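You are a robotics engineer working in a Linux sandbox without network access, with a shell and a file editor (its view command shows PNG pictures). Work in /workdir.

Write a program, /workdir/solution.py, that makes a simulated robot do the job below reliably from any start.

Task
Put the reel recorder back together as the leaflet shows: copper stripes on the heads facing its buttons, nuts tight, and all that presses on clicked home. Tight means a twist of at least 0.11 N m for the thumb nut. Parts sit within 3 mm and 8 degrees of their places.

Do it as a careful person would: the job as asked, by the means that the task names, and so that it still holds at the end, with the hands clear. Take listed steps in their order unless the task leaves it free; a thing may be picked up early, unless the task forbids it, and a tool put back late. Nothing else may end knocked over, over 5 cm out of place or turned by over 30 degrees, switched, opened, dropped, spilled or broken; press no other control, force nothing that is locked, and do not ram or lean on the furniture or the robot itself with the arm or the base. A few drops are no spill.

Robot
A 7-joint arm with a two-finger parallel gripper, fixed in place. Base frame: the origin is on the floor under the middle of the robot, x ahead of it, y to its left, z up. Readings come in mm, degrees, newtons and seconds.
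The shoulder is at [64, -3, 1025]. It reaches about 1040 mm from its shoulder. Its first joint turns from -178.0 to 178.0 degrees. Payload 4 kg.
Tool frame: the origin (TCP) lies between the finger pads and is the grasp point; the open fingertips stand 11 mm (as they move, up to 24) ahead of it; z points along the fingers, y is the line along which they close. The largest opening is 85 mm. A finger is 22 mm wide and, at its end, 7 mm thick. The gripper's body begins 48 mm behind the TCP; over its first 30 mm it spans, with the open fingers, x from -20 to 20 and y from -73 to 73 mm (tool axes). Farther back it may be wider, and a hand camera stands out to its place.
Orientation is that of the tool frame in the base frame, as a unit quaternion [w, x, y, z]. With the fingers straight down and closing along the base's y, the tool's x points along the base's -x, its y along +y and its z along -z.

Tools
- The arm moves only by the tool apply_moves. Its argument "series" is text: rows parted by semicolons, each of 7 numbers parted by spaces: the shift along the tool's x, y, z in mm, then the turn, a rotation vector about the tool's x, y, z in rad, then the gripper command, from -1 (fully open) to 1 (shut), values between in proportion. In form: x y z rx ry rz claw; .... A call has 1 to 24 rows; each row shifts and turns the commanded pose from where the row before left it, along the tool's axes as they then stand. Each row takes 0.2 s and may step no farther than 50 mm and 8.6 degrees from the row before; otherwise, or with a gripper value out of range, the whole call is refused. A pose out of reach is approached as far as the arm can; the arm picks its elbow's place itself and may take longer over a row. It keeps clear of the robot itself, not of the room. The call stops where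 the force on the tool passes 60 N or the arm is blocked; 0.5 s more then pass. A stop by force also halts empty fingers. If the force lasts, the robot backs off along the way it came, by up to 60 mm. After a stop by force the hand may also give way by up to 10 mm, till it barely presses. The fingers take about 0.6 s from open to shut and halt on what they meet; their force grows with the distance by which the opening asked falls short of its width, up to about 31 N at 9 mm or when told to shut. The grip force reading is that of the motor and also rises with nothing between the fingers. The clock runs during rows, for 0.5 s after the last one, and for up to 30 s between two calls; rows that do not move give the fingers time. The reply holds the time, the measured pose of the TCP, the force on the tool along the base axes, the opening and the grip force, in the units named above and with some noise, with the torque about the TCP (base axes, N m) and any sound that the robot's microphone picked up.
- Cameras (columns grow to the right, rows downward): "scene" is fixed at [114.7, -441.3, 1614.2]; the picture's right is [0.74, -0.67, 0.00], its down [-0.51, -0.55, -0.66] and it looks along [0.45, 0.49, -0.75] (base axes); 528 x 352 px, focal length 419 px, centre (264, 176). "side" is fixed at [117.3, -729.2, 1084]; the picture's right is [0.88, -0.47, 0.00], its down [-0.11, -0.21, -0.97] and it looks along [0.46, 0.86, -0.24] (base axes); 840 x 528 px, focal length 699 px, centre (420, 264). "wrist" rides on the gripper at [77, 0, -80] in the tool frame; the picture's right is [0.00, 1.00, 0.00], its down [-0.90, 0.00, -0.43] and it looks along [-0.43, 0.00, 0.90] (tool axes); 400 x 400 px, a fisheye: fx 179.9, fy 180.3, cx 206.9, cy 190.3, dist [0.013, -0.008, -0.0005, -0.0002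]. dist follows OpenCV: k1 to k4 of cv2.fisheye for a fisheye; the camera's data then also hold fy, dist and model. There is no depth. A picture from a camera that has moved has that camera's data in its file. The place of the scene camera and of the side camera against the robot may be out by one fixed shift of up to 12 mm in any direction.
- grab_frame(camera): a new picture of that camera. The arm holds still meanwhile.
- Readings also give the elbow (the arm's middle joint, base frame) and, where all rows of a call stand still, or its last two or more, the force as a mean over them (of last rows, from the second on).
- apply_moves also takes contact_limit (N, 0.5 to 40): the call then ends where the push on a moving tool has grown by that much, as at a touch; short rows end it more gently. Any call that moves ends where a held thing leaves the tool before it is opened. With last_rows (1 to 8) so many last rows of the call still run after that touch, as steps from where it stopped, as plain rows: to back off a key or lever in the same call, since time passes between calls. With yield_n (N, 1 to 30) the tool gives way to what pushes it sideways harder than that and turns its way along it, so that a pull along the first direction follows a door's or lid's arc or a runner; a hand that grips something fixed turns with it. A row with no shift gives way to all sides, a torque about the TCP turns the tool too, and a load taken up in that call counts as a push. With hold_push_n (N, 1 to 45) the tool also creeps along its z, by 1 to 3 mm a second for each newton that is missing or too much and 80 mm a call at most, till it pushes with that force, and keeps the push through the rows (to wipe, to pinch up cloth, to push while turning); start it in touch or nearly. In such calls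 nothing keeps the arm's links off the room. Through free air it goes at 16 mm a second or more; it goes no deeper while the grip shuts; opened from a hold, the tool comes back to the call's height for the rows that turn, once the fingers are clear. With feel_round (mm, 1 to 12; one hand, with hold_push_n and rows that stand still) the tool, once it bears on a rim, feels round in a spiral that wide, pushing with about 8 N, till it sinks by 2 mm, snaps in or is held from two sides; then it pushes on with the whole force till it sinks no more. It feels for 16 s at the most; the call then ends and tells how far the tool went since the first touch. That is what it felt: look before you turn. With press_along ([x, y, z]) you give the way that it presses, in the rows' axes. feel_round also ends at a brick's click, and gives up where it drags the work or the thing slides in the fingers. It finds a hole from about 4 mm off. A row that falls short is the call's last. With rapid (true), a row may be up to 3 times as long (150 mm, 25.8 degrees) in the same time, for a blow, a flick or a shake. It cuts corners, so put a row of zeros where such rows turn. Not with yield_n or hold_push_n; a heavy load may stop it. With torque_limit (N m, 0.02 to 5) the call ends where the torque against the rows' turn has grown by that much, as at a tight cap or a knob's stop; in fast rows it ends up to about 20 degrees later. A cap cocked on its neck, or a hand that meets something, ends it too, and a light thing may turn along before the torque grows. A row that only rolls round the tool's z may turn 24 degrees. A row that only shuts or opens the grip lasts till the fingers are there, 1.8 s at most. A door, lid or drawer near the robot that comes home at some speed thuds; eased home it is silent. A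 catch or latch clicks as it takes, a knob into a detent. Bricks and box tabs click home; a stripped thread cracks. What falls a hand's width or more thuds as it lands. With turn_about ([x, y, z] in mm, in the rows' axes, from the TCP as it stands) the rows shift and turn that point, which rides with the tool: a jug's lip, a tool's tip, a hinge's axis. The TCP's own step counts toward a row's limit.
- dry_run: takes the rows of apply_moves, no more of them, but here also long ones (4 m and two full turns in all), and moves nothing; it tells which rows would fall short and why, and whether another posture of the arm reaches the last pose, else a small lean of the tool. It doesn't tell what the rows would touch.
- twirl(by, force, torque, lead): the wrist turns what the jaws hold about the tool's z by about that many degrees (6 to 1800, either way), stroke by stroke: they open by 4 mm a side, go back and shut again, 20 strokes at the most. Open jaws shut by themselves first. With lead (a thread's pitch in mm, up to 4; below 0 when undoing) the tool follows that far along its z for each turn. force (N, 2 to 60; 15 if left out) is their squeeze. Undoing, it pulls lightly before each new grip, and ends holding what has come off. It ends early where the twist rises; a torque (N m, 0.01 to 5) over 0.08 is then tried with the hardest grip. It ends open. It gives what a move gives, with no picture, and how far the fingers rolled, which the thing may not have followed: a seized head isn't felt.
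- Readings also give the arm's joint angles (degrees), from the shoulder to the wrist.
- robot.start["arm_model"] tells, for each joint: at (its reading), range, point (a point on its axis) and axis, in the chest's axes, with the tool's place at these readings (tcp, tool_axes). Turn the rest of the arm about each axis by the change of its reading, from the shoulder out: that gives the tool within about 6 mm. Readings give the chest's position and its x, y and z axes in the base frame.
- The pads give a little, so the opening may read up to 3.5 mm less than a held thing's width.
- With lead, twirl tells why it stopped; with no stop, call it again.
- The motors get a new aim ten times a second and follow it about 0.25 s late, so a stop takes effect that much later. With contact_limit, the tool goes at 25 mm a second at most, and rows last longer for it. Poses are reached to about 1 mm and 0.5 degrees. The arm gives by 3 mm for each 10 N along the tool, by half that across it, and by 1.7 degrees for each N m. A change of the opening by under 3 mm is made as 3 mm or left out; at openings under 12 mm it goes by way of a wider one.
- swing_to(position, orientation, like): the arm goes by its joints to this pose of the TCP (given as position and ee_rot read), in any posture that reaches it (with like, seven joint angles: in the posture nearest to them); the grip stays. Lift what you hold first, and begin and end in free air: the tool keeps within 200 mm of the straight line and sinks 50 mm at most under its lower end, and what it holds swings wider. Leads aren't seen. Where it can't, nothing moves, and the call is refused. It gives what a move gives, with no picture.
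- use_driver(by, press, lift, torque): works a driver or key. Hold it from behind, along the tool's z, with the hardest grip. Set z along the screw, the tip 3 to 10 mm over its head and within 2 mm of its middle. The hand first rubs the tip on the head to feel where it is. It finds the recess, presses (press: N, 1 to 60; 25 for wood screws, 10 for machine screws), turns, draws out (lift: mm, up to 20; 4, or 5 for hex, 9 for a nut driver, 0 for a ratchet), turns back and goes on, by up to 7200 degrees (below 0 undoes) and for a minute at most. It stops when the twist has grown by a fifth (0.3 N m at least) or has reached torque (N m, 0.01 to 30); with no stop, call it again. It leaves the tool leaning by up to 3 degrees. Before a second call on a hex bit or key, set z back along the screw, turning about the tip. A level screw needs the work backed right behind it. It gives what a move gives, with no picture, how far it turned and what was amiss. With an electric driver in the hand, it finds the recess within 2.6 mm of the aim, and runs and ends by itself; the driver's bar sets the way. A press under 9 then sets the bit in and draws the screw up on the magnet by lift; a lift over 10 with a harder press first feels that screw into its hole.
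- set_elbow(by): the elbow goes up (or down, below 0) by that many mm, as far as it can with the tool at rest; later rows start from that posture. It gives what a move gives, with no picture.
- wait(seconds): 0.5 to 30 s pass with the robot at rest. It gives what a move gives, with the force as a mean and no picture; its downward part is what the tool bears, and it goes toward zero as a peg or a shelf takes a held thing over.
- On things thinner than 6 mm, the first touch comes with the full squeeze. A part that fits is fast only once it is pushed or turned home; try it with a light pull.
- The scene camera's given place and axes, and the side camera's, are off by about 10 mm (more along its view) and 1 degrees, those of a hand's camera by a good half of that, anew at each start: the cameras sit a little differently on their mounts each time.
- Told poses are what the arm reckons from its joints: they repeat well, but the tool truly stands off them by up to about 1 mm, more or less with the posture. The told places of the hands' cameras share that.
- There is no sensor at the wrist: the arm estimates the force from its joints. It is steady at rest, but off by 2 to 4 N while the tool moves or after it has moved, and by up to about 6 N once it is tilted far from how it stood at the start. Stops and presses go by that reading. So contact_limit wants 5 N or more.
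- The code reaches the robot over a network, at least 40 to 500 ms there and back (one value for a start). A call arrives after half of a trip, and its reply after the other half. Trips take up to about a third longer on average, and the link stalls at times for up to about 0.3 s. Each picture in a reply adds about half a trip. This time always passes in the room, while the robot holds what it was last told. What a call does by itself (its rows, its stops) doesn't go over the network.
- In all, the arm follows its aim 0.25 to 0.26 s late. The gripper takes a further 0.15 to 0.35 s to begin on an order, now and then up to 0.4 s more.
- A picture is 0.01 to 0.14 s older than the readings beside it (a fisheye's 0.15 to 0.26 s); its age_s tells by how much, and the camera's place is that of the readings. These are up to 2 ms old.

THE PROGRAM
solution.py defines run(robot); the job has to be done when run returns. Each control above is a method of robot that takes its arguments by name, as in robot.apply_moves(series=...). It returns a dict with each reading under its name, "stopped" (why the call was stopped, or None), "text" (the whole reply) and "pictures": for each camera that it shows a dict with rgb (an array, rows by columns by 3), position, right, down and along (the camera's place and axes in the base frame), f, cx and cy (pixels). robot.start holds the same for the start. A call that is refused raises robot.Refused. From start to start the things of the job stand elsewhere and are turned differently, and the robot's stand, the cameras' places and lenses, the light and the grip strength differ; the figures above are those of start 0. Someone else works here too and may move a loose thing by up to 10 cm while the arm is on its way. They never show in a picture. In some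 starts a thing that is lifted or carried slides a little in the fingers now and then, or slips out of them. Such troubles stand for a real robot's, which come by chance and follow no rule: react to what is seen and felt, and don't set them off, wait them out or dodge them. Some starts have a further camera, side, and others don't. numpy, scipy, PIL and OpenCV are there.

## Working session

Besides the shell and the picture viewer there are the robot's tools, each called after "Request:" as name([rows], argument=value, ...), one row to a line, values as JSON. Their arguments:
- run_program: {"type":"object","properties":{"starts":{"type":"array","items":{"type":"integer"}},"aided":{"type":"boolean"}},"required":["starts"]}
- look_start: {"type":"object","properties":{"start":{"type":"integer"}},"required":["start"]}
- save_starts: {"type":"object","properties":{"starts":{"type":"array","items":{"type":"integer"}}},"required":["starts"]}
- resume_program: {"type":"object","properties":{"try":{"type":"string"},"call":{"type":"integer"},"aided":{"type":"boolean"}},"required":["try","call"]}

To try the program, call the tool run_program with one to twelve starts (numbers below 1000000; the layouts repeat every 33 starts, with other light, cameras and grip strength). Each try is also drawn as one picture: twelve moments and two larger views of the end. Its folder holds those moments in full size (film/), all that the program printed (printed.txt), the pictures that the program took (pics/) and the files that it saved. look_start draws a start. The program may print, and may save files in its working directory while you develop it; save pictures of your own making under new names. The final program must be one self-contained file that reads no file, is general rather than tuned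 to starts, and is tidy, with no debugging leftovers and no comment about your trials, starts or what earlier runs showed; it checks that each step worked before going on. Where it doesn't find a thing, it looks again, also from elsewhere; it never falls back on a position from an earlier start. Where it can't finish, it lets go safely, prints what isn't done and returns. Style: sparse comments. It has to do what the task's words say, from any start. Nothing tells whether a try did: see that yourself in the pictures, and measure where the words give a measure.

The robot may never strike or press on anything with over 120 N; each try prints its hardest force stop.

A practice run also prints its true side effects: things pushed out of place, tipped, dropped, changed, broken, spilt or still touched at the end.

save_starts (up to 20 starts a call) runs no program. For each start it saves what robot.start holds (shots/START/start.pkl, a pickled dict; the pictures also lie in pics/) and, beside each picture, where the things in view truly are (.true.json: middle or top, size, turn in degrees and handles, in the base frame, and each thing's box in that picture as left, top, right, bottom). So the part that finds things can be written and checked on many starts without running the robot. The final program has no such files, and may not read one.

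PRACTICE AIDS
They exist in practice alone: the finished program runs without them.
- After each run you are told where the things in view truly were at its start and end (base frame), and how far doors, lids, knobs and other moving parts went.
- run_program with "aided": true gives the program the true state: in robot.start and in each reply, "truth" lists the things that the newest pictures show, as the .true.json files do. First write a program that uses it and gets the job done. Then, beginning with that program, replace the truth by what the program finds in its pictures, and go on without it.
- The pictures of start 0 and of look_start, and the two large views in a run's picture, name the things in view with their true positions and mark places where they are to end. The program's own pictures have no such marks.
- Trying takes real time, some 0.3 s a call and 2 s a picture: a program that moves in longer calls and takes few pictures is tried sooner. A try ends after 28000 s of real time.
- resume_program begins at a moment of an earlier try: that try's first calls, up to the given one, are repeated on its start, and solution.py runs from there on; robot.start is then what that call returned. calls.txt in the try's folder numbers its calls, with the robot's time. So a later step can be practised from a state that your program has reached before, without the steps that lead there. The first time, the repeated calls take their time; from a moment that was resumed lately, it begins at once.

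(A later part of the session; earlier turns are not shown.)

```bash
cd /workdir && cat src/d_terrain.py src/e_arm.py
```

```text
# ---------------------------------------------------------------- obstacles

TABLE_BOX, LEAFLET_BOX, LEAFLET_SLOPE = (-595, 595, -206, 520), (-213, 213, 0, 195), np.tan(np.radians(60))
POSTS = [(-70, 45, 4, 36), (70, 45, 4, 36), (-115, -43, 6, 25), (115, -43, 6, 25), (60, -60, 6, 25), (60, -40, 3, 18),
         (-118, -95, 3, 10), (-73, -95, 3, 10), (-12, -99, 6, 8), (26, -99, 6, 8), (-33, -50, 5, 8), (3, -50, 7, 8)]
RAILS = [(-51, -48, -65, -35), (18, 21, -65, -35)]


def crosses(eye, rays, frame, height, box):
    """Which rays pass through a level rectangle."""
    start, along = frame.inverse @ eye, rays @ frame.R
    far = (height - start[2]) / np.minimum(along[..., 2], -1e-6)
    return inside(start[0] + far * along[..., 0], start[1] + far * along[..., 1], box) & (far > 0)


class Terrain:
    """The height of everything on the table, per millimetre of the board's frame."""
    HALF = np.array([820, 560])

    def __init__(self, board, deck, leaflet=None):
        self.board, self.deck, self.leaflet = board, deck, leaflet
        x, y = np.meshgrid(*[np.arange(-half, half + 1, dtype=np.float32) for half in self.HALF], sparse=True)

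        def seen_from(frame):
            shift = frame.inverse @ board
            return [x * a + y * b + c for a, b, c in np.c_[shift.R[:2, :2], shift.p[:2]].astype(np.float32)]

        u, v = seen_from(deck)
        self.ground = np.float32(-BOARD_HEIGHT) * ~inside(x, y, centred(BOARD_HALF))
        self.ground[inside(u, v, centred(DECK_HALF))] = DECK_HEIGHT
        self.fixed = self.ground.copy()
        for pu, pv, radius, height in POSTS:
            self.fixed[(abs(u - pu) < radius) & (abs(v - pv) < radius)] = DECK_HEIGHT + height
        for rail in RAILS:
            self.fixed[inside(u, v, rail)] = DECK_HEIGHT + 10
        if leaflet:
            across, back = seen_from(leaflet)
            stand = inside(across, back, LEAFLET_BOX, 8)
            self.fixed[stand] = (back[stand] + 8) * LEAFLET_SLOPE
        self.fixed[:, abs(x[0]) > TABLE_BOX[1] + 30] = 1000
        self.place([])

    def cells(self, points):
        local = self.board.inverse @ points
        column, row = np.moveaxis(np.clip(np.round(local[..., :2] + self.HALF), 0, 2 * self.HALF).astype(int), -1, 0)
        return (row, column), local[..., 2]

    def place(self, clouds, blanket=0):
        """Makes these point clouds the loose obstacles, and a blanket of that height over all the ground."""
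        loose = self.ground + blanket
        for cloud in clouds:
            np.maximum.at(loose, *self.cells(cloud))
        self.heights = np.maximum(self.fixed, cv2.morphologyEx(loose, cv2.MORPH_CLOSE, np.ones((5, 5), np.uint8)))
        self.widened = {}

    def gap(self, points, margin):
        """The least height of the points over whatever lies within margin; a wide one allows for unseen parts."""
        if margin not in self.widened:
            disc = cv2.getStructuringElement(cv2.MORPH_ELLIPSE, (2 * margin + 1,) * 2)
            self.widened[margin] = cv2.dilate(np.maximum(self.heights, self.ground + 20 * (margin > 10)), disc)
        cells, z = self.cells(points)
        return (z - self.widened[margin][cells]).min(-1)

    def ground_at(self, point):
        return self.board.p[2] + self.ground[self.cells(point)[0]]

    def uneven(self, point, radius):
        return np.ptp(self.ground_at(point + radius * np.array([level(a) for a in range(0, 360, 20)]))) > 0

    def settle(self, kind, places, turns, leaning):
        """Lowers parts onto the ground, and tells by how many millimetres each is from a true rest."""
        points = kind.surface(300 if leaning else 100)[0] @ turns.transpose(0, 2, 1)

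        def under(scale):
            return self.ground[self.cells(places[:, None] + points * [scale, scale, 1])[0]]

        resting, depth = (under(0.9) - points[..., 2]).max(1), -points[..., 2].min(1)
        if leaning:
            places[:, 2] = self.board.p[2] + resting
            ground = under(1.2)
            on_step = np.where(ground > ground.min(1, keepdims=True), ground - points[..., 2], -99).max(1)
            return np.maximum(np.maximum(resting - ground.min(1) - depth, resting - on_step) - 1, 0)
        places[:, 2] = self.board.p[2] + self.ground[self.cells(places)[0]] + depth
        return resting + self.board.p[2] - places[:, 2]

    def backdrop(self, eye, rays):
        """What the rays would meet with no part on the table."""
        meets = partial(crosses, eye, rays)
        behind = np.full(rays.shape[:-1], ROOM)
        behind[meets(self.board, -BOARD_HEIGHT, TABLE_BOX)] = TABLE
        for height in range(0, 200 if self.leaflet else 0, 12):
            behind[meets(self.leaflet, height, np.add(LEAFLET_BOX, (-12, 12, height / LEAFLET_SLOPE - 8, 10)))] = PRINT
        behind[meets(self.board, 0, centred(BOARD_HALF))] = BORDER
        behind[meets(self.board, 0, centred(MAT_HALF))] = MAT
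        for depth in np.linspace(0, DECK_HEIGHT, 6):
            behind[meets(self.deck, -depth, centred(DECK_HALF))] = WALL
        behind[meets(self.deck, 0, centred(PLATE_HALF))] = PLATE
        if (behind == PLATE).any():
            for box in (RED_SQUARE, GREEN_SQUARE, BLACK_SEAT, GREY_SEAT):
                behind[meets(self.deck, 0, np.add(box, (-1, 1, -1, 1)))] = PRINT
        return behind

    def tint(self, view):
        """A view's exposure and colour cast, from the surfaces of known colour."""
        rays = plan_grid(Pose(np.zeros(3), view.camera.R), (1.2, 1.2), 0.03, 1)
        behind = self.backdrop(view.camera.p, rays)
        rgb, free = view.lookup(view.camera.p + rays)
        known = (free > 0.5) & (behind < WALL)
        return np.median((tones(rgb) - BACKDROPS[behind])[known], 0) if known.sum() > 50 else np.float32([0, 0, 4.6])

    def tool_gap(self, tool, opening, margin):
        fingers, body = gripper_points(round(opening))
        low = self.gap(tool @ fingers, margin)
        return low if low < 0 else min(low, self.gap(tool @ body, max(margin, 5)) - 3)

    def indoors(self, tool):
        """Whether hand and wrist keep within the table's ends, where a wall may stand."""
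        return abs((self.board.inverse @ tool @ gripper_points(85)[1])[:, 0]).max() < TABLE_BOX[1] + 5

    def shows(self, eye, point):
        """Whether neither the deck nor the leaflet stands between."""
        cells, z = self.cells(point + (eye - point) * np.linspace(0.08, 1, 60)[:, None])
        return (z > self.fixed[cells]).all()

    def in_sight(self, eye, point):
        return self.gap(point + unit(eye - point) * np.arange(22, 130, 4.0)[:, None], 3) > 0


def paint_leaflet(x, y):
    foot = inside(x, y, (*LEAFLET_BOX[:2], 0, 45))
    return np.where(foot, 1.0, -1.0 * inside(x, y, (LEAFLET_BOX[0] - 30, LEAFLET_BOX[1] + 30, -30, 45)))


def spot_leaflet(views, terrain):
    """The frame of the leaflet's lower edge: where no view sees bare table behind the board."""
    frame = terrain.board @ flat(0, 250, -BOARD_HEIGHT, 0)
    grid = plan_grid(frame, (540, 345), 3)
    wood = np.full(grid.shape[:2], np.nan)
    for view in views:
        rgb, free = view.lookup(grid)
        blue = (tones(rgb) - terrain.tint(view))[..., 1]
        seen = (free > 0.5) & (terrain.backdrop(view.camera.p, grid - view.camera.p) == TABLE)
        wood = np.fmax(wood, np.where(seen, np.clip((-0.28 - blue) * 12, -1, 1), np.nan))
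    _, x, y, yaw = match_pattern(np.nan_to_num(-wood).astype(np.float32), paint_leaflet, 255, 3, np.arange(-20, 21.0))
    return frame @ flat(x, y, 0, yaw)

# ---------------------------------------------------------------- the arm

STILL = np.zeros(6)


class Arm:
    def __init__(self, robot):
        self.robot, self.clicked = robot, False
        self.note(robot.start)
        self.asked = self.opening
        model = robot.start['arm_model']
        points, chest = np.array(model['point']), np.array(robot.start['chest position'])
        axes = np.array(robot.start['chest axes'])
        self.shoulder = chest + np.r_[points[0, :2], points[1, 2]] @ axes
        self.upper, self.fore = np.linalg.norm(points[3] - points[1]), np.linalg.norm(points[5] - points[3])
        self.wrist = np.linalg.norm(points[5] - model['tcp'])
        self.mount = self.pose.inverse @ told_pose(robot.start['pictures']['wrist'])
        self.camera_error = np.zeros(10)

    def note(self, reply):
        w, x, y, z = reply['ee_rot']
        self.pose = Pose(np.array(reply['position'], float), Rotation.from_quat([x, y, z, w]).as_matrix())
        self.opening, self.joints = reply['gripper_width'], reply['joint angles']
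        self.force, self.stopped = np.array(reply.get('mean force', reply['ft_force']), float), reply['stopped']
        for sound in re.findall('snap|pop', str(reply.get('heard', ''))):
            self.clicked = sound == 'snap'
        return reply

    def azimuth(self, pose):
        return bearing(pose.p - pose.R[:, 2] * self.wrist - self.shoulder)

    def excess(self, pose, margin=0.0):
        """The level shift that would bring a pose within the wrist's reach."""
        to_wrist = pose.p - pose.R[:, 2] * self.wrist - self.shoulder
        radius = np.hypot(*to_wrist[:2])
        nearest, farthest = [np.sqrt(max(d * d - to_wrist[2] ** 2, 150.0 ** 2))
                             for d in (256 + margin, self.upper + self.fore - 12 - margin)]
        return unit(to_wrist * [1, 1, 0]) * (np.clip(radius, nearest, farthest) - radius)

    def reaches(self, pose, margin=0.0, winding=160):
        if self.excess(pose, margin).any():
            return False
        to_wrist = pose.p - pose.R[:, 2] * self.wrist - self.shoulder
        span, out = np.linalg.norm(to_wrist), unit(to_wrist)
        droop = np.arccos(min((span ** 2 + self.fore ** 2 - self.upper ** 2) / (2 * span * self.fore), 1))
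        forearm = out * np.cos(droop) - unit(UP - out * out[2]) * np.sin(droop)
        return angle(forearm, pose.R[:, 2]) < 110 and abs(self.roll(pose)) < winding

    def roll(self, pose):
        """Roughly the last joint's angle at a pose."""
        return wrap(bearing(align(pose.R[:, 2], -UP) @ pose.R[:, 0]) - self.azimuth(pose))

    def between(self, a, b, step=45.0):
        """Poses from a to b, turning the wrist the way that its stop allows."""
        lean_a, lean_b = [Rotation.from_matrix(align(-UP, pose.R[:, 2])).as_rotvec() for pose in (a, b)]
        from_yaw, to_yaw = bearing(spin(-lean_a) @ a.R[:, 0]), bearing(spin(-lean_b) @ b.R[:, 0])
        twist = wrap(to_yaw - from_yaw)
        if abs(twist) > 12:
            wound = self.joints[6] + wrap(self.roll(a) - self.joints[6])
            twist -= 360 * np.round((wound + twist - wrap(self.azimuth(b) - self.azimuth(a))) / 360)
        turned = np.degrees(np.linalg.norm(lean_b - lean_a)) + abs(twist)
        count = int(np.ceil(max(np.linalg.norm(b.p - a.p) / step, turned / 8, 1)))
        return [Pose(a.p + (b.p - a.p) * t, spin(lean_a + (lean_b - lean_a) * t) @ hand(from_yaw + twist * t))
                for t in np.linspace(0, 1, count + 1)[1:]]

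    def series(self, rows):
        claw = float(np.clip(1 - self.asked / 42.5, -1, 1))
        return '; '.join(' '.join('%.5f' % v for v in (*row, claw)) for row in rows)

    def send(self, rows, **options):
        for i in range(0, len(rows), 24):
            self.note(self.robot.apply_moves(series=self.series(rows[i:i + 24]), **options))
            if self.stopped:
                break

    def rows(self, poses):
        steps = [a.inverse @ b for a, b in zip([self.pose] + poses, poses)]
        return [np.r_[step.p, Rotation.from_matrix(step.R).as_rotvec()] for step in steps]

    def follow(self, poses, **options):
        way = []
        for last, pose, row in zip([self.pose] + poses, poses, self.rows(poses)):
            too_long = np.linalg.norm(row[:3]) > 49.5 or np.linalg.norm(row[3:]) > 0.149
            way += self.between(last, pose) if too_long else [pose]
        self.send(self.rows(way) + [STILL], **options)

    @property
    def contorted(self):
        return abs(self.joints[2]) > 75 or abs(self.joints[4]) > 100

    def manages(self, poses):
        """Whether no joint runs out along these poses."""
        stride = len(poses) // 24 + 1
        return 'would fall short' not in self.robot.dry_run(series=self.series(self.rows(poses[::-stride][::-1])))

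    def go(self, pose, step=45.0, **options):
        self.follow(self.between(self.pose, pose, step), **options)

    def ease(self, pose, limit=10):
        """Goes slowly, and tells whether it got there without a touch."""
        self.go(pose, 5, contact_limit=limit)
        return not self.stopped

    def rise(self, height):
        pose = self.pose.shifted(UP * max(0, height - self.pose.p[2]))
        self.go(pose.shifted(self.excess(pose)))

    def grip(self, opening):
        self.asked = opening
        self.send([STILL])

    def push_down(self, force, rows, **options):
        self.send(rows, hold_push_n=force, press_along=(-self.pose.R[2]).tolist(), **options)

    def at(self, pose):
        return np.linalg.norm(self.pose.p - pose.p) < 4 and (self.pose.R * pose.R).sum() > 2.997

    def look(self):
        picture = self.robot.grab_frame(camera='wrist')['pictures']['wrist']
        view = View(picture, self.mount, self.opening, self.camera_error)
        self.pose = view.tool
        return view

    def lift_elbow(self):
        if abs(self.joints[2]) > 22:
            with suppress(self.robot.Refused):
                self.note(self.robot.set_elbow(by=300))

    def unwind(self, pose):
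        """Takes the plain elbow-up posture."""
        x, y, z, w = Rotation.from_matrix(pose.R).as_quat()
        try:
            self.note(self.robot.swing_to(position=pose.p.tolist(), orientation=[w, x, y, z],
                                          like=[self.azimuth(pose), 10, 0, 90, 0, 70, self.roll(pose)]))
        except self.robot.Refused:
            self.go(pose)


@lru_cache(None)
def attitudes():
    """Tool orientations all round, leaning by up to 45 degrees."""
    leans = [np.eye(3)] + [spin(level(a) * np.radians(by)) for by in (12, 24, 35, 45) for a in range(0, 360, 30)]
    return np.array([lean @ hand(heading) for lean in leans for heading in range(0, 360, 20)])


class Pilot:
    """Moves the arm over the terrain."""

    def __init__(self, arm, terrain):
        self.arm, self.terrain = arm, terrain

    def headroom(self, pose, load, margin):
        gap = self.terrain.tool_gap(pose, self.arm.asked, margin)
        return gap if load is None else min(gap, self.terrain.gap(pose @ load, margin))

    def route(self, goal, load):
        """Poses that lead to the goal, rising over whatever is in the way."""
        arm, start = self.arm, self.arm.pose
        for height in np.arange(min(start.p[2], goal.p[2]), self.terrain.board.p[2] + 420, 15):
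            ends = [pose.shifted(UP * max(0, height - pose.p[2])) for pose in (start, goal)]
            way = [pose.shifted(arm.excess(pose)) for pose in ends[:1] + arm.between(*ends, 45 if load is None else 30)]
            mids = [Pose((a.p + b.p) / 2, b.R) for a, b in zip(way, way[1:])]
            away = [min(np.linalg.norm(pose.p - end.p) + 2 * angle(pose.R[:, 0], end.R[:, 0]) for end in (start, goal))
                    for pose in way + mids]
            if all(far < 15 or self.headroom(pose, load, 12 if far > 60 else 5) > min(14, far / 4)
                   for pose, far in zip(way + mids, away)):
                rise = arm.between(start, way[0], 30) + [way[0]] if height > start.p[2] + 2 else []
                fall = [way[-1]] + arm.between(way[-1], goal, 30) if np.linalg.norm(way[-1].p - goal.p) > 1 else []
                return rise + way[1:] + fall
        raise Trouble('there is no clear way')

    def travel(self, goal, load=None):
        """Goes to a pose in free air, by way of a fresh posture where the present one will not do."""
        arm, start = self.arm, self.arm.pose
        poses = self.route(goal, load)
        if len(poses) < 4 or not arm.contorted and arm.manages(poses):
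            self.fly(poses, wary=True)
        if not arm.at(goal):
            self.fly(self.route(self.lofty(start), load))
            if self.headroom(arm.pose, load, 12) > 80:
                arm.unwind(self.lofty(goal))
            self.fly(self.route(goal, load))
        if not arm.at(goal):
            self.fly(self.route(self.lofty(goal), load))
            raise Trouble('the arm fell short')

    def fly(self, poses, wary=False):
        """Follows poses in short legs with the elbow up; if wary, only while the posture stays plain."""
        arm = self.arm
        for leg in np.array_split(poses, len(poses) // 10 + 1):
            arm.follow(list(leg))
            if arm.stopped:
                raise Trouble(arm.stopped)
            arm.lift_elbow()
            if wary and (arm.contorted or abs(arm.joints[6]) > 172):
                break

    def lofty(self, pose):
        """An upright pose high over this one."""
        high = Pose(np.r_[pose.p[:2], self.terrain.board.p[2] + 280], align(pose.R[:, 2], -UP) @ pose.R)
        return high.shifted(self.arm.excess(high, 40))

    def vantages(self, point, toward, distance, views):
        """Tool poses that show a point from about that direction and distance, and not as these views do."""
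        arm, R = self.arm, attitudes()
        lean = np.degrees(np.arccos(-R[:, 2, 2].clip(-1, 1)))
        swing = np.degrees(np.arccos((R[:, :, 0] @ arm.pose.R[:, 0]).clip(-1, 1)))
        rolls = abs(wrap(bearing(R[:, :, 0].T) - bearing(point - arm.shoulder)))
        options = []
        for sight, extra in product(([-0.4, 0, 0.92], [-0.05, 0, 1]), (0, 25, 55, 100)):
            back = -R @ unit(sight)
            cost = np.degrees(np.arccos((back @ unit(toward)).clip(-1, 1))) + 0.3 * lean + 0.08 * swing + 0.35 * extra
            for view in views:
                cost += 2 * np.maximum(25 - np.degrees(np.arccos((back @ unit(view.camera.p - point)).clip(-1, 1))), 0)
            eyes = point + back * (distance + extra)
            options += zip(cost + 8 * (sight[0] > -0.2) + 0.4 * np.maximum(rolls - 90, 0), eyes, R)
        for _, eye, attitude in sorted(options, key=lambda option: option[0]):
            pose = Pose(eye - attitude @ arm.mount.p, attitude)
            if (arm.reaches(pose, 6) and self.terrain.indoors(pose) and self.headroom(pose, None, 12) > 10
                    and self.terrain.in_sight(eye, point)):
                yield pose

    def look_at(self, point, toward, distance, views=()):
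        for _, pose in zip(range(4), self.vantages(point, toward, distance, views)):
            with suppress(Trouble):
                self.travel(pose)
                return self.arm.look()
        raise NoView('the camera cannot get there')
```

```bash
cd /workdir && cat src/f_seeing.py src/g_grasp.py
```

```text
# ---------------------------------------------------------------- seeing parts

LEAST_MATCH = 0.3


def tones(rgb):
    logs = np.log(rgb + 6)
    return np.stack([logs[..., 0] - logs[..., 1], logs[..., 2] - logs[..., 1], logs.mean(-1)], -1)


def likelihood(deviation, spread):
    """The log likelihood of a colour, with heavy tails and a floor for colours that nothing explains."""
    density = (1 + ((deviation / spread) ** 2).sum(-1) / 8) ** -5.5 / (14 * np.prod(spread, -1))
    return np.log(density + 0.08)


class Glimpse:
    """What a view shows round one spot, as a small pinhole picture weighed against the bare table."""

    def __init__(self, view, terrain, centre, half, step, others, wide=False):
        self.view, self.half = view, int(half / step)
        self.range = np.linalg.norm(centre - view.camera.p)
        self.camera = Pose(view.camera.p, align(view.camera.R[:, 2], centre - view.camera.p) @ view.camera.R)
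        self.focal, self.weight = self.range / step, (view.focal[0] / self.range) ** 2
        rays = plan_grid(Pose(np.zeros(3), self.camera.R), (self.half, self.half), 1, self.focal)
        rgb, self.free = view.lookup(view.camera.p + rays)
        self.colour = tones(rgb) - terrain.tint(view)
        behind = terrain.backdrop(view.camera.p, rays)
        expected, room = BACKDROPS[behind], behind == ROOM
        self.free[behind == PRINT] = self.free[[0, -1]] = self.free[:, [0, -1]] = 0
        if not wide and centre[2] < terrain.deck.p[2] - 20:
            self.free[crosses(view.camera.p, rays, terrain.deck, 0, centred(np.add(DECK_HALF, 1)))] = 0
        if room.any():
            expected[room] = np.median(self.colour[room], 0)
        blur = self.range / view.focal[0] / step
        expected = cv2.GaussianBlur(expected, (0, 0), blur)
        deviation = self.colour - expected
        plain = (np.linalg.norm(deviation[..., :2], axis=-1) < 0.08) & (self.free > 0.5) & ~room
        light = np.r_[np.median(deviation[plain, :2], 0), np.percentile(deviation[plain, 2], 60)] if plain.mean() > 0.05 else 0
        self.colour, deviation = np.float32(self.colour - light), deviation - light
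        change = cv2.morphologyEx(expected, cv2.MORPH_GRADIENT, np.ones((2 * int(blur + 1) + 1,) * 2))
        shadow = np.clip(-deviation[..., 2:], 0, 1)
        spread = [0.04, 0.04, 0.12] + 0.35 * change + shadow * [0.07, 0.07, 0.3] + room[..., None] * [0.05, 0.05, 0.3]
        self.bare = np.float32(likelihood(deviation, spread))
        self.ignore(other for other in others if np.linalg.norm(other.pose.p - centre) < other.kind.radius + 2 * half)

    def ignore(self, parts):
        for part in parts:
            cv2.fillConvexPoly(self.free, cv2.convexHull(np.round(self.project(part.cloud)).astype(np.int32)), 0)
        self.stacks = {}

    def project(self, points):
        local = self.camera.inverse @ points
        return local[..., :2] * self.focal / np.maximum(local[..., 2:], 10) + self.half

    def evidence(self, material):
        """Per pixel, how much likelier the lit and the unlit material are than the bare table."""
        lit, lit_spread, unlit, unlit_spread = np.float32(MATERIALS[material])
        odds = np.dstack([likelihood(self.colour - lit, lit_spread), likelihood(self.colour - unlit, unlit_spread)])
        odds = np.maximum(odds, odds[..., ::-1] - 2) - self.bare[..., None]
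        if material == 'chrome':
            odds[..., 1] = np.logaddexp(odds[..., 1], 0) - 0.4
        return 3 * np.tanh(odds / 4) * self.free[..., None]

    def signs(self, material):
        return np.maximum(self.evidence(material)[..., 0], 0)

    def score(self, kind, places, turns, count):
        """The evidence for a part at each of many poses."""
        points, normals, materials, area = kind.surface(count)
        names, index = np.unique(materials, return_inverse=True)
        key, size = tuple(names), 2 * self.half + 1
        if key not in self.stacks:
            self.stacks[key] = np.vstack([self.evidence(name) for name in names])
        offset = ((places - self.camera.p) @ self.camera.R).astype(np.float32)
        local = (self.camera.R.T @ turns).astype(np.float32) @ points.T + offset[..., None]
        scale = np.float32(self.focal) / local[:, 2]
        column, row = [np.clip(local[:, i] * scale + self.half, 0, size - 1) for i in (0, 1)]
        odds = cv2.remap(self.stacks[key], column, row + (index * size).astype(np.float32), cv2.INTER_LINEAR)
        to_eye = unit(self.camera.p - places).astype(np.float32)
        facing = (to_eye[:, None] @ turns.astype(np.float32))[:, 0] @ normals.T
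        upward = turns[:, 2].astype(np.float32) @ normals.T
        mirrored = 2 * facing * upward - to_eye[:, 2:]
        lit = np.clip(np.where(np.isin(names, METALS)[index], 2 * mirrored + 0.3, 1.3 * upward - 0.1), 0, 1)
        return (np.maximum(facing, 0) * (odds[..., 1] + lit * (odds[..., 0] - odds[..., 1]))).sum(1) * area * self.weight

    def marks(self, kind, pose):
        """The pixels that show a part's marks where a pose has them, less those that do not."""
        total = 0.0
        for normal, mark, contrast, plain in kind.marked_faces():
            facing = pose.R @ normal @ unit(self.camera.p - pose.p)
            if facing > 0.25:
                on_mark, on_plain = self.project(pose @ mark), self.project(pose @ plain)
                ground = np.median(sample(self.colour, on_plain), 0)
                shown = np.clip((sample(self.colour, on_mark) - ground) @ contrast - 1, -1, 1)
                total += facing * shown @ sample(self.free, on_mark)
        return total * kind.surface(int(kind.radius ** 2 * 8))[3] * self.weight

    def crispness(self, kind, pose):
        """The share of a part's edges that the picture shows as edges."""
        points, normals = kind.creases()
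        pixels = self.project(pose @ points)
        seen = sample(self.free, pixels) * (normals @ pose.R.T @ unit(self.camera.p - pose.p) > -0.1)
        slopes = np.gradient(cv2.GaussianBlur(self.colour, (0, 0), 0.7), axis=(0, 1))
        steepness = np.square(slopes).sum((0, 3)) * (self.focal / self.view.focal[0] / 0.06) ** 2
        return np.tanh(sample(np.float32(steepness), pixels)) @ seen / (seen.sum() + 1)

    def spill(self, kind, pose):
        """How far the part's colour goes on beyond its outline."""
        outside = np.ones(self.free.shape, np.uint8)
        cv2.fillConvexPoly(outside, cv2.convexHull(np.round(self.project(pose @ kind.cloud)).astype(np.int32)), 0)
        away = cv2.distanceTransform(outside, cv2.DIST_L2, 3) * self.range / self.focal
        ring = (away > 3) & (away < 9)
        return self.signs(kind.body)[ring].sum() / (self.free[ring].sum() + 20)

    def area(self, kind, pose):
        """How much of a part is in the picture."""
        points, normals, _, area = kind.surface(300)
        facing = np.maximum(normals @ pose.R.T @ unit(self.camera.p - pose.p), 0)
        return facing @ sample(self.free, self.project(pose @ points)) * area * self.weight


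def match(kind, pose, glimpse):
    """The mean evidence per pixel for a part at a pose."""
    return glimpse.score(kind, pose.p[None], pose.R[None], 600)[0] / (glimpse.area(kind, pose) + 20)


def climb(value, places, turns, spread, rounds, rng, keep=8, brood=120):
    """Random search for the poses of highest value; spread holds the first shifts (3) and turns (3)."""
    values = value(places, turns)
    for shrink in np.geomspace(1, 0.2, rounds):
        best = np.argsort(-values)[:keep]
        parents = rng.choice(best, brood)
        change = rng.normal(size=(brood, 6)) * spread * shrink * rng.choice([0, 0.4, 1, 1], (brood, 6))
        young = places[parents] + change[:, :3], spin(np.radians(change[:, 3:])) @ turns[parents]
        values = np.r_[values[best], value(*young)]
        places, turns = np.vstack([places[best], young[0]]), np.vstack([turns[best], young[1]])
    best = values.argmax()
    return values[best], Pose(places[best], turns[best])


def orient(kind, pose, glimpses, terrain):
    """Of the poses with one outline, the one that the marks speak for: its evidence, its lead over the next, the pose."""
    # A part that has toppled off the board has its top away from it.
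    local = terrain.board.inverse @ pose.p
    likely = UP + 0.5 * unit(terrain.board.R @ (local - np.clip(local, (-430, -150, -99), (430, 150, 99))))
    options = []
    for twin in pose.R @ kind.twins:
        shifts = [] if kind.two_faced else [(0, 0, 0), *(1.2 * np.eye(3)), *(-1.2 * np.eye(3))]
        shown = [sum(glimpse.marks(kind, Pose(pose.p + shift, twin)) for glimpse in glimpses) for shift in shifts]
        options.append((max(shown, default=0) + 3 * twin[:, 2] @ likely, twin))
    (shown, twin), (next_best, _) = sorted(options, key=lambda option: -option[0])[:2]
    return shown, np.inf if kind.two_faced else shown - next_best, Pose(pose.p, twin)


def fit_part(kind, glimpses, terrain, near, within, detail=1200):
    """The resting pose near a place that best explains the glimpses."""
    rng = np.random.default_rng(0)
    lifts = (PEDESTAL, 0) if kind in (FULL_REEL, EMPTY_REEL) else (0,)
    standing, lying = [np.eye(3)], [turn('x', 90)] + [turn('x', -90), turn('y', 90), turn('y', -90)] * (not kind.round)
    postures = [(standing, 0, lift, 1.0) for lift in lifts] + [(standing, 22, 0, 0.95)]
    if kind.radius < 20 or not kind.round:
        postures += [(lying, 0, 0, 0.97), ([turn('x', 180)], 0, 0, 0.95), (lying, 15, 0, 0.87)]

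    def valuer(lean, lift, count):
        def value(places, turns):
            sunk = terrain.settle(kind, places, turns, lean > 0)
            places[:, 2] += lift
            score = sum(glimpse.score(kind, places, turns, count) for glimpse in glimpses)
            return score - abs(score) * np.clip((sunk - lift) / 20, 0, 0.18 if lean else 0.5)
        return value

    def polish(pose, lean, lift):
        spread = np.array([0.8, 0.8, 0, lean / 6, lean / 6, 7])
        return climb(valuer(lean, lift, detail), pose.p[None], pose.R[None], spread, 6, rng, 4, 60)

    found = []
    for bases, lean, lift, trust in postures:
        count = 200 if kind.round and bases is not lying and not lean else 600
        turns = spin(rng.uniform(0, 2 * np.pi, (count, 1)) * UP) @ np.array(bases)[rng.integers(len(bases), size=count)]
        turns = spin(np.radians(rng.normal(size=(count, 3)) * [lean, lean, 0])) @ turns
        places = near + rng.uniform(-within, within, (count, 3)) * [1, 1, 0]
        score, pose = climb(valuer(lean, lift, 260), places, turns, np.array([2.5, 2.5, 0, lean / 2, lean / 2, 20]), 6, rng)
        found.append((score * trust, pose, lean, lift, trust))
    found.sort(key=lambda option: -option[0])
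    options = []
    for rough, pose, lean, lift, trust in found[:4]:
        if not options or rough > 0.82 * found[0][0]:
            score, pose = polish(pose, lean, lift)
            shown, lead, twin = orient(kind, pose, glimpses, terrain)
            if (twin.R * pose.R).sum() < 2.9:
                score, pose = polish(twin, lean, lift)
            crisp = np.mean([glimpse.crispness(kind, pose) for glimpse in glimpses])
            options.append((score * (trust + 0.4 * crisp) + 3 * shown, score, lead, pose))
    worth, score, lead, pose = max(options, key=lambda option: option[0])
    rivals = [option[0] for option in options if angle(kind.like(option[3], pose).R[:, 2], pose.R[:, 2]) > 25]
    area = sum(glimpse.area(kind, pose) for glimpse in glimpses)
    score -= 1.5 * area * np.mean([glimpse.spill(kind, pose) for glimpse in glimpses])
    return Part(kind, pose, score, score / (area + 20), lead > 12 and max(rivals, default=0) < 0.93 * worth)


def best_views(views, terrain, point, count):
    """The nearest views that show a point unhidden."""
    ring = point + np.array([level(a) * 10 for a in range(0, 360, 90)])
    clear = [view for view in views if view.lookup(ring)[1].min() > 0.5 and terrain.shows(view.camera.p, point)]
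    clear.sort(key=lambda view: np.linalg.norm(view.camera.p - point) * (1 + angle(view.camera.p - point, UP) / 150))
    return clear[:count]


def find_parts(views, terrain, wanted, known):
    """Looks for the wanted kinds all over the views, the big ones first."""
    found, wide = [], []
    for view in views:
        ahead = unit(view.camera.R[:, 2] - UP)
        middle = view.camera.p + ahead * (terrain.board.p[2] - view.camera.p[2]) / ahead[2]
        far = np.linalg.norm(middle - view.camera.p)
        wide.append(Glimpse(view, terrain, middle, 1.5 * far, far / 150, known, wide=True))
    floor = plan_grid(terrain.board.shifted(terrain.board.R[:, 1] * 99), (TABLE_BOX[1] - 30, 300), 3)
    floor[..., 2] += terrain.ground[terrain.cells(floor)[0]]
    for least, most in ((60, 99), (20, 60), (0, 20)):
        kinds = [kind for kind in wanted if least < kind.radius <= most]
        options = []
        for spot, likely in hot_spots(wide, floor, kinds):
            views_of = best_views(views, terrain, spot, 3)
            half = max(kind.radius for kind in likely) + 20
            glimpses = [Glimpse(view, terrain, spot, half, half / 45, known + found) for view in views_of]
            if glimpses:
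                fits = {kind: fit_part(kind, glimpses, terrain, spot, 5 + kind.radius / 6, 600) for kind in likely}
                options.append((fits, sum(glimpse.weight for glimpse in glimpses)))
        chosen = assign(options, kinds)
        for glimpse in wide:
            glimpse.ignore(chosen)
        found += chosen
    return found


def hot_spots(wide, floor, kinds):
    """Places where the colours of these kinds gather, each with the kinds that it may be."""
    heats, peaks = {}, []
    for kind in dict.fromkeys(kinds):
        points = floor + UP * (0.75 * kind.size[2] + PEDESTAL * (kind.radius > 60))
        total, weight = 0.0, 0.05
        for glimpse in wide:
            pixels = glimpse.project(points)
            near = (200 / np.linalg.norm(points - glimpse.camera.p, axis=-1)) ** 4
            total = total + near * sample(glimpse.signs(kind.body), pixels)
            weight = weight + near * sample(glimpse.free, pixels)
        heat = cv2.GaussianBlur(total / weight, (0, 0), kind.radius / 6)
        heats[kind] = ndimage.maximum_filter(heat, int(kind.radius / 4) * 2 + 1)
        peaks += [(heat[top], top, points[top]) for top in map(tuple, np.argwhere((heat == heats[kind]) & (heat > 0.3)))]
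    spots = []
    for _, top, point in sorted(peaks, key=lambda peak: -peak[0]):
        if all(np.linalg.norm((spot - point)[:2]) > 10 for spot, _ in spots):
            spots.append((point, [kind for kind in heats if heats[kind][top] > 0.2]))
    return spots[:2 * len(kinds) + 6]


def assign(options, kinds):
    """Shares the spots out among the kinds so that most is explained and no two parts overlap."""
    gains = np.array([[fits[kind].score / weight if kind in fits and fits[kind].match > LEAST_MATCH else 0
                       for kind in kinds] for fits, weight in options]).reshape(len(options), len(kinds))
    while True:
        pairs = sorted(zip(*linear_sum_assignment(-gains)), key=lambda pair: -gains[pair])
        parts = [(pair, options[pair[0]][0][kinds[pair[1]]]) for pair in pairs if gains[pair] > 0]
        clashes = [pair for i, (pair, part) in enumerate(parts) for _, other in parts[:i]
                   if np.linalg.norm(part.pose.p - other.pose.p) < 0.75 * (part.kind.half[1] + other.kind.half[1])]
        if not clashes:
            return [part for _, part in parts]
        gains[clashes[0][0], [kind is kinds[clashes[0][1]] for kind in kinds]] = 0

# ---------------------------------------------------------------- planning grips

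HUBS = {FULL_REEL: 58.0, EMPTY_REEL: 45.0}
STANDOFF, RUN_UP, PAD_GIVE = 42.0, 17.0, 3.8


@dataclass
class Grip:
    """held is the part in the tool's frame; goal and pitch are the tool's where the part is put."""
    held: Pose
    width: float
    opening: float
    goal: Pose
    pitch: float

    def on(self, part):
        return part.pose @ self.held.inverse


def backed(tool, distance):
    return tool.shifted(-tool.R[:, 2] * distance)


def grip_widths(kind):
    """The headings, in the part's frame, from which the fingers can close on it, and its width there."""
    if kind in HUBS:
        return [(heading + extra, HUBS[kind]) for heading in (90, -90) for extra in (0, 15, -15)]
    if kind.round:
        return [(heading, kind.size[0]) for heading in range(0, 360, 15)]
    return [(0, kind.size[1]), (90, kind.size[0]), (180, kind.size[1]), (270, kind.size[0])]


def slacks(width):
    """How much wider than a part the fingers may come at it, the best first."""
    return (8,) if width == HUBS[FULL_REEL] else (85 - width,) if width > 70 else (14, 7)


def holding(heading, pitch, width, aside, beyond):
    """A part in the tool's frame, with the fingertips that far beyond its middle."""
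    return Pose(np.array([aside, 0, tip_ahead(width) - beyond]), hand(heading, pitch).T)


def contact(kind, held, width):
    """How many millimetres of the part's height lie between the pads."""
    axis = held @ (np.linspace(0.5 - kind.half[2], kind.half[2] - 0.5, 24)[:, None] * UP)
    return ((abs(axis[:, 0]) < 10.5) & (axis[:, 2] < tip_ahead(width))).mean() * (kind.size[2] - 1)


@lru_cache(None)
def relays(kind, heading, width, pitch):
    """Ways to hold a part at this pitch and set it down, standing if that can be: cost, place in the hand, pitch at the end."""
    settles, ends, ways = 0.45 * np.degrees(np.arctan2(kind.half[1], kind.half[2])), [], []
    for put in range(-40, 55, 10):
        left = abs(wrap(pitch - put))
        if left <= settles:
            ends.append((0.025 * abs(put) + 0.06 * left, put))
        elif abs(left - 90) <= (0 if kind.round else 20):
            ends.append((0.025 * abs(put) + 9 + 0.1 * abs(left - 90), put))
    corners = np.array([[-11, 0, tip_ahead(width)], [11, 0, tip_ahead(width)]])
    for (end, put), aside, beyond in product(sorted(ends)[:2], (0, 3, -3, 6, -6, 8, -8), np.arange(-3.5, 10, 1.5)):
        held, upward = holding(heading, pitch, width, aside, beyond), hand(0, put)[2]
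        length = contact(kind, held, width)
        drop = ((held @ kind.surface(100)[0]) @ upward).min() - (corners @ upward).min() + 1
        if length > 3.2 and drop < 5:
            ways.append((end + 0.5 * max(drop, 0) + 18 / min(length, 9) + 0.12 * abs(aside), held.p, put))
    return ways


class Planner:
    """Finds grips and places for a part that is left out of the terrain."""

    def __init__(self, arm, terrain, bad_grips):
        self.arm, self.terrain, self.bad_grips = arm, terrain, bad_grips

    def strain(self, tool):
        return 0.01 * abs(self.arm.roll(tool)) + 0.04 * max(abs(self.arm.roll(tool)) - 95, 0)

    def attains(self, tool, winding):
        return self.arm.reaches(tool, 0, winding) and self.terrain.indoors(tool)

    def room(self, tool, width, extras, margin=2, winding=160):
        """The first of these extra openings with which the hand can come to a pose and close, else None."""
        gap = self.terrain.tool_gap
        if any(np.linalg.norm(tool.p - bad.p) < 4 and (tool.R * bad.R).sum() > 2.85 for bad in self.bad_grips):
            return None
        if gap(tool, width, 1) > 0.7 and all(self.attains(backed(tool, back), winding) for back in (0, STANDOFF)):
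            for extra in extras:
                if all(gap(backed(tool, back), width + extra, margin) > 0.7 for back in (0, 8, 20)):
                    return width + extra
        return None

    def to_seat(self, part, seat):
        """A grip from above that takes a standing part straight to its seat."""
        kind, options = part.kind, []
        pitches = (0, 7, -7, 14, -14, 21, -21) if kind in HUBS else (0,)
        for (heading, width), pitch, short in product(grip_widths(kind), pitches, (1.3, 3.7, 6, 9)):
            held = holding(heading, pitch, width, 0, min(kind.half[2], 9) - short - 11 * np.sin(np.radians(abs(pitch))))
            tool = part.pose @ held.inverse
            if width < 70 and contact(kind, held, width) > 4 and self.arm.reaches(tool):
                cost = 0.5 * short + 0.2 * abs(pitch) + self.strain(tool) + 3 * (kind in HUBS and heading % 90 > 0)
                options.append((cost, held, width, tool, pitch))
        best = (np.inf, None)
        for cost, held, width, tool, pitch in sorted(options, key=lambda option: option[0]):
            if cost > best[0]:
                break
            opening = self.room(tool, width, slacks(width))
            goals = self.seatings(kind, seat, held, width) if opening else []
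            if goals:
                cost += (opening < width + 8) + self.strain(goals[0])
                best = min(best, (cost, Grip(held, width, opening, goals[0], pitch)), key=lambda option: option[0])
        return best[1]

    def seatings(self, kind, seat, held, width):
        """The tool's poses with the part at its seat, the easiest first."""
        def fits(yaw):
            return self.room(seat @ flat(0, 0, 0, yaw) @ held.inverse, width, (8 if kind is NUT else 4,), 1)

        yaws = np.arange(0, 360, 360 / (kind.symmetry or 24))
        if kind is NUT and not all(self.terrain.tool_gap(seat @ flat(0, 0, 0, yaw) @ held.inverse, width + 8, 1) > 0.7 for yaw in yaws):
            return []
        yaws = [yaw for yaw in yaws if fits(yaw) and (kind.symmetry != 4 or fits(yaw + 90) or fits(yaw - 90))]
        if kind in HUBS and not yaws:
            yaws = [yaw for yaw in range(0, 360, 30) if fits(yaw)]
        goals = [seat @ flat(0, 0, 0, yaw) @ held.inverse for yaw in yaws]
        return sorted(goals, key=(lambda goal: abs(self.arm.roll(goal) - 90)) if kind is NUT else self.strain)

    def clearings(self, near, radius):
        """Free places on the mat within easy reach, the best first."""
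        terrain = self.terrain
        away = cv2.distanceTransform((terrain.heights == 0).astype(np.uint8), cv2.DIST_L2, 3)
        deck = cv2.distanceTransform((terrain.heights < 40).astype(np.uint8), cv2.DIST_L2, 3)
        points = plan_grid(terrain.board, MAT_HALF, 8).reshape(-1, 3)
        cells, _ = terrain.cells(points)
        out = np.linalg.norm((points - self.arm.shoulder)[:, :2], axis=1)
        worth = (np.minimum(away[cells] - radius, 55) + 0.3 * np.minimum(deck[cells], 130)
                 - 0.25 * np.maximum(abs(out - 480) - 70, 0) - 0.04 * np.linalg.norm(points - near, axis=1))
        worth[(away[cells] < radius + 12) | (out > 690) | (out < 280)] = -np.inf
        places = []
        while len(places) < 5 and worth.max() > -np.inf:
            places.append(points[worth.argmax()])
            worth[np.linalg.norm(points - places[-1], axis=1) < 50] = -np.inf
        return places

    def put_down(self, kind, held, width, pitch, places):
        """A tool pose of that pitch which sets the part on one of these places."""
        for place in places:
            goals = []
            for heading in range(0, 360, 30):
                R = hand(heading, pitch)
                lowest = min(((held @ kind.cloud) @ R[2]).min(), (gripper_points(round(width))[0] @ R[2]).min() - 0.8)
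                goals.append(Pose(place - R @ held.p * [1, 1, 0] + UP * (0.4 - lowest), R))
            lying = abs((goals[0] @ held).R[2, 2]) < 0.5
            for goal in sorted(goals, key=lambda goal: self.strain(goal) + 5 * lying * abs(
                    (goal @ held).R[:, 2] @ unit((place - self.arm.shoulder) * [1, 1, 0]))):
                if self.room(goal, width, slacks(width)[:1]):
                    return goal
        return None

    def to_clearing(self, part):
        """A grip that moves a part to a free place, standing it up as far as one turn of the hand can."""
        kind, options = part.kind, []
        for (heading, width), pitch in product(grip_widths(kind), range(-180, 180, 10)):
            attitude = hand(heading, pitch)
            tool = Pose(part.pose.p, part.pose.R @ attitude)
            lean, askew = angle(tool.R[:, 2], -UP), abs(tool.R[2, 1])
            if lean < 52 and askew < 0.45 and self.arm.reaches(tool, -25, 181):
                base = 0.025 * lean + 4 * askew + self.strain(tool) + 2 * (width > 70 or kind in HUBS and heading % 90 > 0)
                options += [(base + cost, Pose(place, attitude.T), width, put)
                            for cost, place, put in relays(kind, 0 if kind.round else heading, width, pitch)]
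        return self.cheapest(part, options)

    def out_of_corner(self, part):
        """Any grip that gets a small part into the open, whichever way it then lies."""
        options, cloud = [], part.cloud
        pitches = (*range(-40, -10, 10), *range(-12, 14, 2), *range(20, 60, 10)) if part.kind.radius < 30 else ()
        for heading, pitch in product(range(0, 360, 15), pitches):
            R = hand(heading, pitch)
            width = np.ptp(cloud @ R[:, 1])
            for aside, over in product((0, 4, -4, 7, -7), (1.5, 4, 10)):
                tips = np.r_[part.pose.p[:2], cloud[:, 2].min() + over + 11 * abs(R[2, 0])] - level(heading) * aside
                tool = backed(Pose(tips, R), tip_ahead(width))
                across, _, ahead = ((cloud - tips) @ R).T
                share = ((abs(across) < 10.5) & (ahead < 0)).mean()
                if share > 0.25 and self.arm.reaches(tool, 0, 181):
                    cost = self.strain(tool) + 0.1 * width + 0.1 * abs(aside) - 6 * share
                    options.append((cost, tool.inverse @ part.pose, width, pitch))
        return self.cheapest(part, options)

    def stroke(self, part):
        """Where the shut hand starts and ends to push a part along the deck's wall."""
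        terrain, cloud = self.terrain, part.cloud
        local = (terrain.deck.inverse @ part.pose.p)[:2]
        out = terrain.deck.R[:, :2] @ (local - np.clip(local, np.negative(DECK_HALF), DECK_HALF))
        if not 0 < np.linalg.norm(out) < 45:
            return None
        ways = sorted([level(bearing(out) + side) for side in (90, -90)], key=lambda way: way @ (self.arm.shoulder - part.pose.p))
        for way, travel, aside in product(ways, (70, 35), (0, 6, 11, 15)):
            if any(abs(terrain.gap(cloud + unit(out) * 3 + way * travel * share, 1)) > 3 for share in (0.3, 0.6, 1, 1.4)):
                continue
            for roll, heading in product((0, 10, -10, 18, -18, 26, -26, 32, -32), (0, 180)):
                R = hand(bearing(out) + heading, 0, roll)
                tips = np.r_[part.pose.p[:2], cloud[:, 2].min() + 2.5 + 7.5 * abs(R[2, 1])] + unit(out) * aside
                start = backed(Pose(tips - way * (part.kind.radius + RUN_UP + 0.2 * abs(roll)), R), tip_ahead(0))
                poses = [start.shifted(way * by + UP * lift) for lift in (0, 30) for by in np.linspace(0, travel + RUN_UP, 5)]
                if all(self.attains(pose, 170) and terrain.tool_gap(pose, 0, 1) > 0.7 for pose in poses):
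                    return start, poses[4]
        return None

    def cheapest(self, part, options):
        """The best of these holds that has room, both where the part lies and at a free place."""
        places, best = self.clearings(part.pose.p, part.kind.radius), (np.inf, None)
        for cost, held, width, put in sorted(options, key=lambda option: option[0]):
            if cost > best[0] or not places:
                break
            opening = self.room(part.pose @ held.inverse, width, slacks(width), winding=181)
            cost += 1.5 * (opening == width + 7)
            goal = self.put_down(part.kind, held, width, put, places) if opening and cost < best[0] else None
            if goal:
                best = (cost, Grip(held, width, opening, goal, put))
        return best[1]
```

```bash
cd /workdir && cat src/h_job.py
```

```text
# ---------------------------------------------------------------- the bench

OVERVIEWS = [[(400, 0, 0), (400, 150, 70), (400, -150, -70)], [(520, 0, 0), (430, 330, 50), (430, -330, -50)]]
SURVEY = [(u, -150) for u in (-420, -250, -85, 85, 250, 420)] + [(420, 90), (240, 90), (-240, 90), (-420, 90)]
WIDER_SURVEY = [(-480, -20), (-330, -40), (-380, 260), (-170, -120), (0, -130), (170, -120), (330, -40), (480, -20), (380, 260)]


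class Bench:
    """What is known of the board, the deck and the parts, and the looking that keeps it true."""

    def __init__(self, arm):
        self.arm = arm
        self.loose, self.seated, self.stands, self.vanished = [], [], [], []
        self.bad_grips = []
        self.terrain, self.surveyed = None, False

    def overview(self):
        """Finds board, deck and leaflet from high up."""
        arm, views = self.arm, []
        arm.rise(1130)
        arm.unwind(Pose(np.array([400.0, 0, 1130]), hand(0, 20)))
        for stations in OVERVIEWS:
            for x, y, heading in stations:
                arm.go(Pose(np.array([x, y, 1130.0]), hand(heading, 20)))
                views.append(arm.look())
            board = self.terrain.board if self.terrain else spot_board(views, np.array([450, 0, 749.0]))
            deck, _, agree = fit_outline(views, spot_deck(views, board), DECK_EDGES, [6, 4, 2], free_height=not self.terrain)
            if agree > 100:
                self.chart(board, deck, views)
                return views
        raise Trouble('the deck is not in sight')

    def chart(self, board, deck, views=None):
        if self.terrain:
            moved = deck @ self.terrain.deck.inverse
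            for part in self.seated:
                part.pose = moved @ part.pose
        leaflet = spot_leaflet(views, Terrain(board, deck)) if views else self.terrain.leaflet
        self.terrain = Terrain(board, deck, leaflet)
        self.pilot, self.planner = Pilot(self.arm, self.terrain), Planner(self.arm, self.terrain, self.bad_grips)
        self.update()

    def others(self, part=None):
        return [other for other in self.loose + self.seated + self.stands if other is not part]

    def covered(self, part):
        return any(other.cloud[:, 2].min() > part.pose.p[2] and
                   np.linalg.norm((other.cloud - part.pose.p)[:, :2], axis=1).min() < part.kind.radius + 2
                   for other in self.loose)

    def update(self, without=None, unknown=False):
        """Puts the parts into the terrain; with unknown, anything may lie anywhere."""
        self.terrain.place([part.cloud for part in self.others(without)], 36 if unknown else 0)

    def deck_view(self, held=()):
        """A view for the deck's edges, with the parts that may hide them blanked."""
        view = self.arm.look()
        view.hide([part.cloud for part in self.others()] + list(held))
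        return view

    def take_stock(self, wanted):
        self.surveyed = False
        self.calibrate()
        self.survey(wanted)
        self.surveyed = True

    def calibrate(self):
        """Learns how the wrist camera sits from views all round the deck."""
        arm, overview, views = self.arm, self.overview(), []
        board, deck = self.terrain.board, self.terrain.deck
        self.update(unknown=True)
        out = bearing(deck.p - arm.shoulder)
        for heading, pitch, roll in [(0, 25, 0), (0, -20, 0), (0, 0, 22), (75, 20, 0), (130, -15, 0),
                                     (-75, -15, 0), (-75, 20, 0), (0, 0, -22)]:
            R = hand(out + heading, pitch, roll)
            pose = Pose(deck.p - level(out) * 25 - R[:, 2] * 100, R)
            pose = pose.shifted(arm.excess(pose, 15))
            if self.pilot.headroom(pose, None, 12) > 10:
                with suppress(Trouble):
                    self.pilot.travel(pose)
                    views.append(self.deck_view())
        if len(views) < 4:
            raise Trouble('too few views of the deck')
        deck, error, agree = fit_outline(views, deck, DECK_EDGES, [12, 8, 5, 3, 2, 2], np.zeros(10), True)
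        if agree < (40 if self.seated else 90) * len(views):
            raise Trouble('the views of the deck disagree')
        arm.camera_error = error
        for view in overview:
            view.correct(error)
        board, _, _ = fit_outline(overview, flat(*board.p[:2], deck.p[2] - DECK_HEIGHT, board.yaw), BOARD_EDGES, [6, 3])
        self.chart(board, deck, overview + views)

    def tour(self, points, distance=185):
        views = []
        self.update(unknown=True)
        for point in points:
            with suppress(Trouble):
                views.append(self.pilot.look_at(point, UP + 0.15 * unit(self.arm.shoulder - point), distance))
        return views

    def survey(self, wanted):
        """Takes stock of all loose parts anew."""
        board = self.terrain.board
        views = self.tour([board @ (u, v, 30) for u, v in SURVEY])
        board, _, _ = fit_outline(views, board, BOARD_EDGES, [4, 2])
        self.chart(board, self.terrain.deck)
        self.loose = []
        self.search(views, wanted)
        if self.missing(wanted):
            views += self.tour([board @ (u, v, 30) for u, v in WIDER_SURVEY], 160)
            views += self.tour([self.terrain.deck @ (u, 0, 40) for u in (-80, 80)], 140)
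            self.fill_in(views)
            self.search(views, wanted)
        if not self.stands:
            self.stands = [Part(STAND, flat(*part.pose.p[:2], board.p[2] + STAND.half[2], 0))
                           for part in self.loose if part.on_stand(board)]
        self.update()

    def fill_in(self, views):
        """Adds views of the places on and round the board that these show only from afar or not at all."""
        terrain = self.terrain
        for point in plan_grid(terrain.board, np.add(BOARD_HALF, 20), 40, 8).reshape(-1, 3):
            ranges = [np.linalg.norm(view.camera.p - point) for view in best_views(views, terrain, point, 3)]
            if min(ranges, default=np.inf) > 290 and len(views) < 30 and terrain.gap(point[None], 15) > -40:
                views += self.tour([point + UP * 22])

    def missing(self, wanted):
        left = list(wanted)
        for part in self.loose:
            with suppress(ValueError):
                left.remove(part.kind)
        return left

    def search(self, views, wanted):
        # What has vanished twice from one place was never there.
        mirages = [part for part, again in combinations(self.vanished, 2) if np.linalg.norm(part.pose.p - again.pose.p) < 10]
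        self.loose += find_parts(views, self.terrain, self.missing(wanted), self.others() + mirages)
        self.update()

    def search_near(self, point, wanted):
        """Looks for missing parts round a point, then everywhere."""
        out, ground = bearing(point - self.arm.shoulder), self.terrain.ground_at(point)
        points = [np.r_[point[:2], ground + 30] + level(out + a) * 65 for a in (180, 60, -60)]
        self.search(self.tour(points, 170), wanted)
        if self.missing(wanted):
            self.survey(wanted)

    def glimpse(self, view, part):
        half = part.kind.radius + 16
        return Glimpse(view, self.terrain, part.pose.p, half, max(0.7, half / 65), self.others(part))

    def refit(self, part, view):
        """Moves a part to where its close views show it; forgets it where this new one does not."""
        part.views = part.views[-5:] + (view,)
        glimpses = [self.glimpse(view, part) for view in part.views]
        fitted = fit_part(part.kind, glimpses, self.terrain, part.pose.p, 5)
        if fitted.match < LEAST_MATCH and len(glimpses) > 1 or match(part.kind, fitted.pose, glimpses[-1]) < -0.3:
            self.loose.remove(part)
            self.vanished.append(Part(part.kind, part.pose))
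            raise Lost('the %s is no longer where it lay' % part.kind.name, part.pose.p)
        part.pose, part.match, part.sure = part.kind.like(fitted.pose, part.pose), fitted.match, fitted.sure

    def inspect(self, part):
        """Looks closely at a part, from several sides unless it plainly stands on even ground."""
        first = bearing(part.pose.p - self.arm.shoulder) + 60 * (-1) ** len(self.vanished)
        asked, doubted = [UP + 0.6 * level(first)], part.pose.tilt > 1
        while len(asked) < 6:
            self.update()
            with suppress(NoView):
                self.refit(part, self.pilot.look_at(part.pose.p, asked[-1], 135 + part.kind.radius / 2, part.views))
                doubted |= part.pose.tilt > 1 or part.match < 1.2 or self.terrain.uneven(part.pose.p, part.kind.radius + 3)
                if part.sure and (len(asked) > 2 or not doubted):
                    break
            yaw = bearing(part.pose.R[:, 2 if 45 < part.pose.tilt < 135 else 0])
            sides = [UP + 0.9 * level(yaw + aside) for aside in (0, 180, 90, 270)]
            asked.append(max(sides, key=lambda side: min(angle(side, other) for other in asked)))
        if part.kind in LOOK_ALIKES and part.views:
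            self.identify(part)
        self.update(part)

    def identify(self, part):
        """Swaps the names of two look-alikes where close views show that they were mixed up."""
        doubles = [other for other in self.loose if other.kind in LOOK_ALIKES]
        glimpses = [self.glimpse(view, part) for view in part.views]
        fits = {kind: fit_part(kind, glimpses, self.terrain, part.pose.p, 5, 600) for kind in {other.kind for other in doubles}}
        best = max(fits.values(), key=lambda fitted: fitted.score)
        if best.score > 1.06 * fits[part.kind].score > 0:
            other = min((other for other in doubles if other.kind is best.kind), key=lambda other: other.match)
            other.kind, part.kind, part.pose, part.match = part.kind, best.kind, best.pose, np.inf
            raise Trouble('a %s was taken for a %s' % (part.kind.name, other.kind.name))
```

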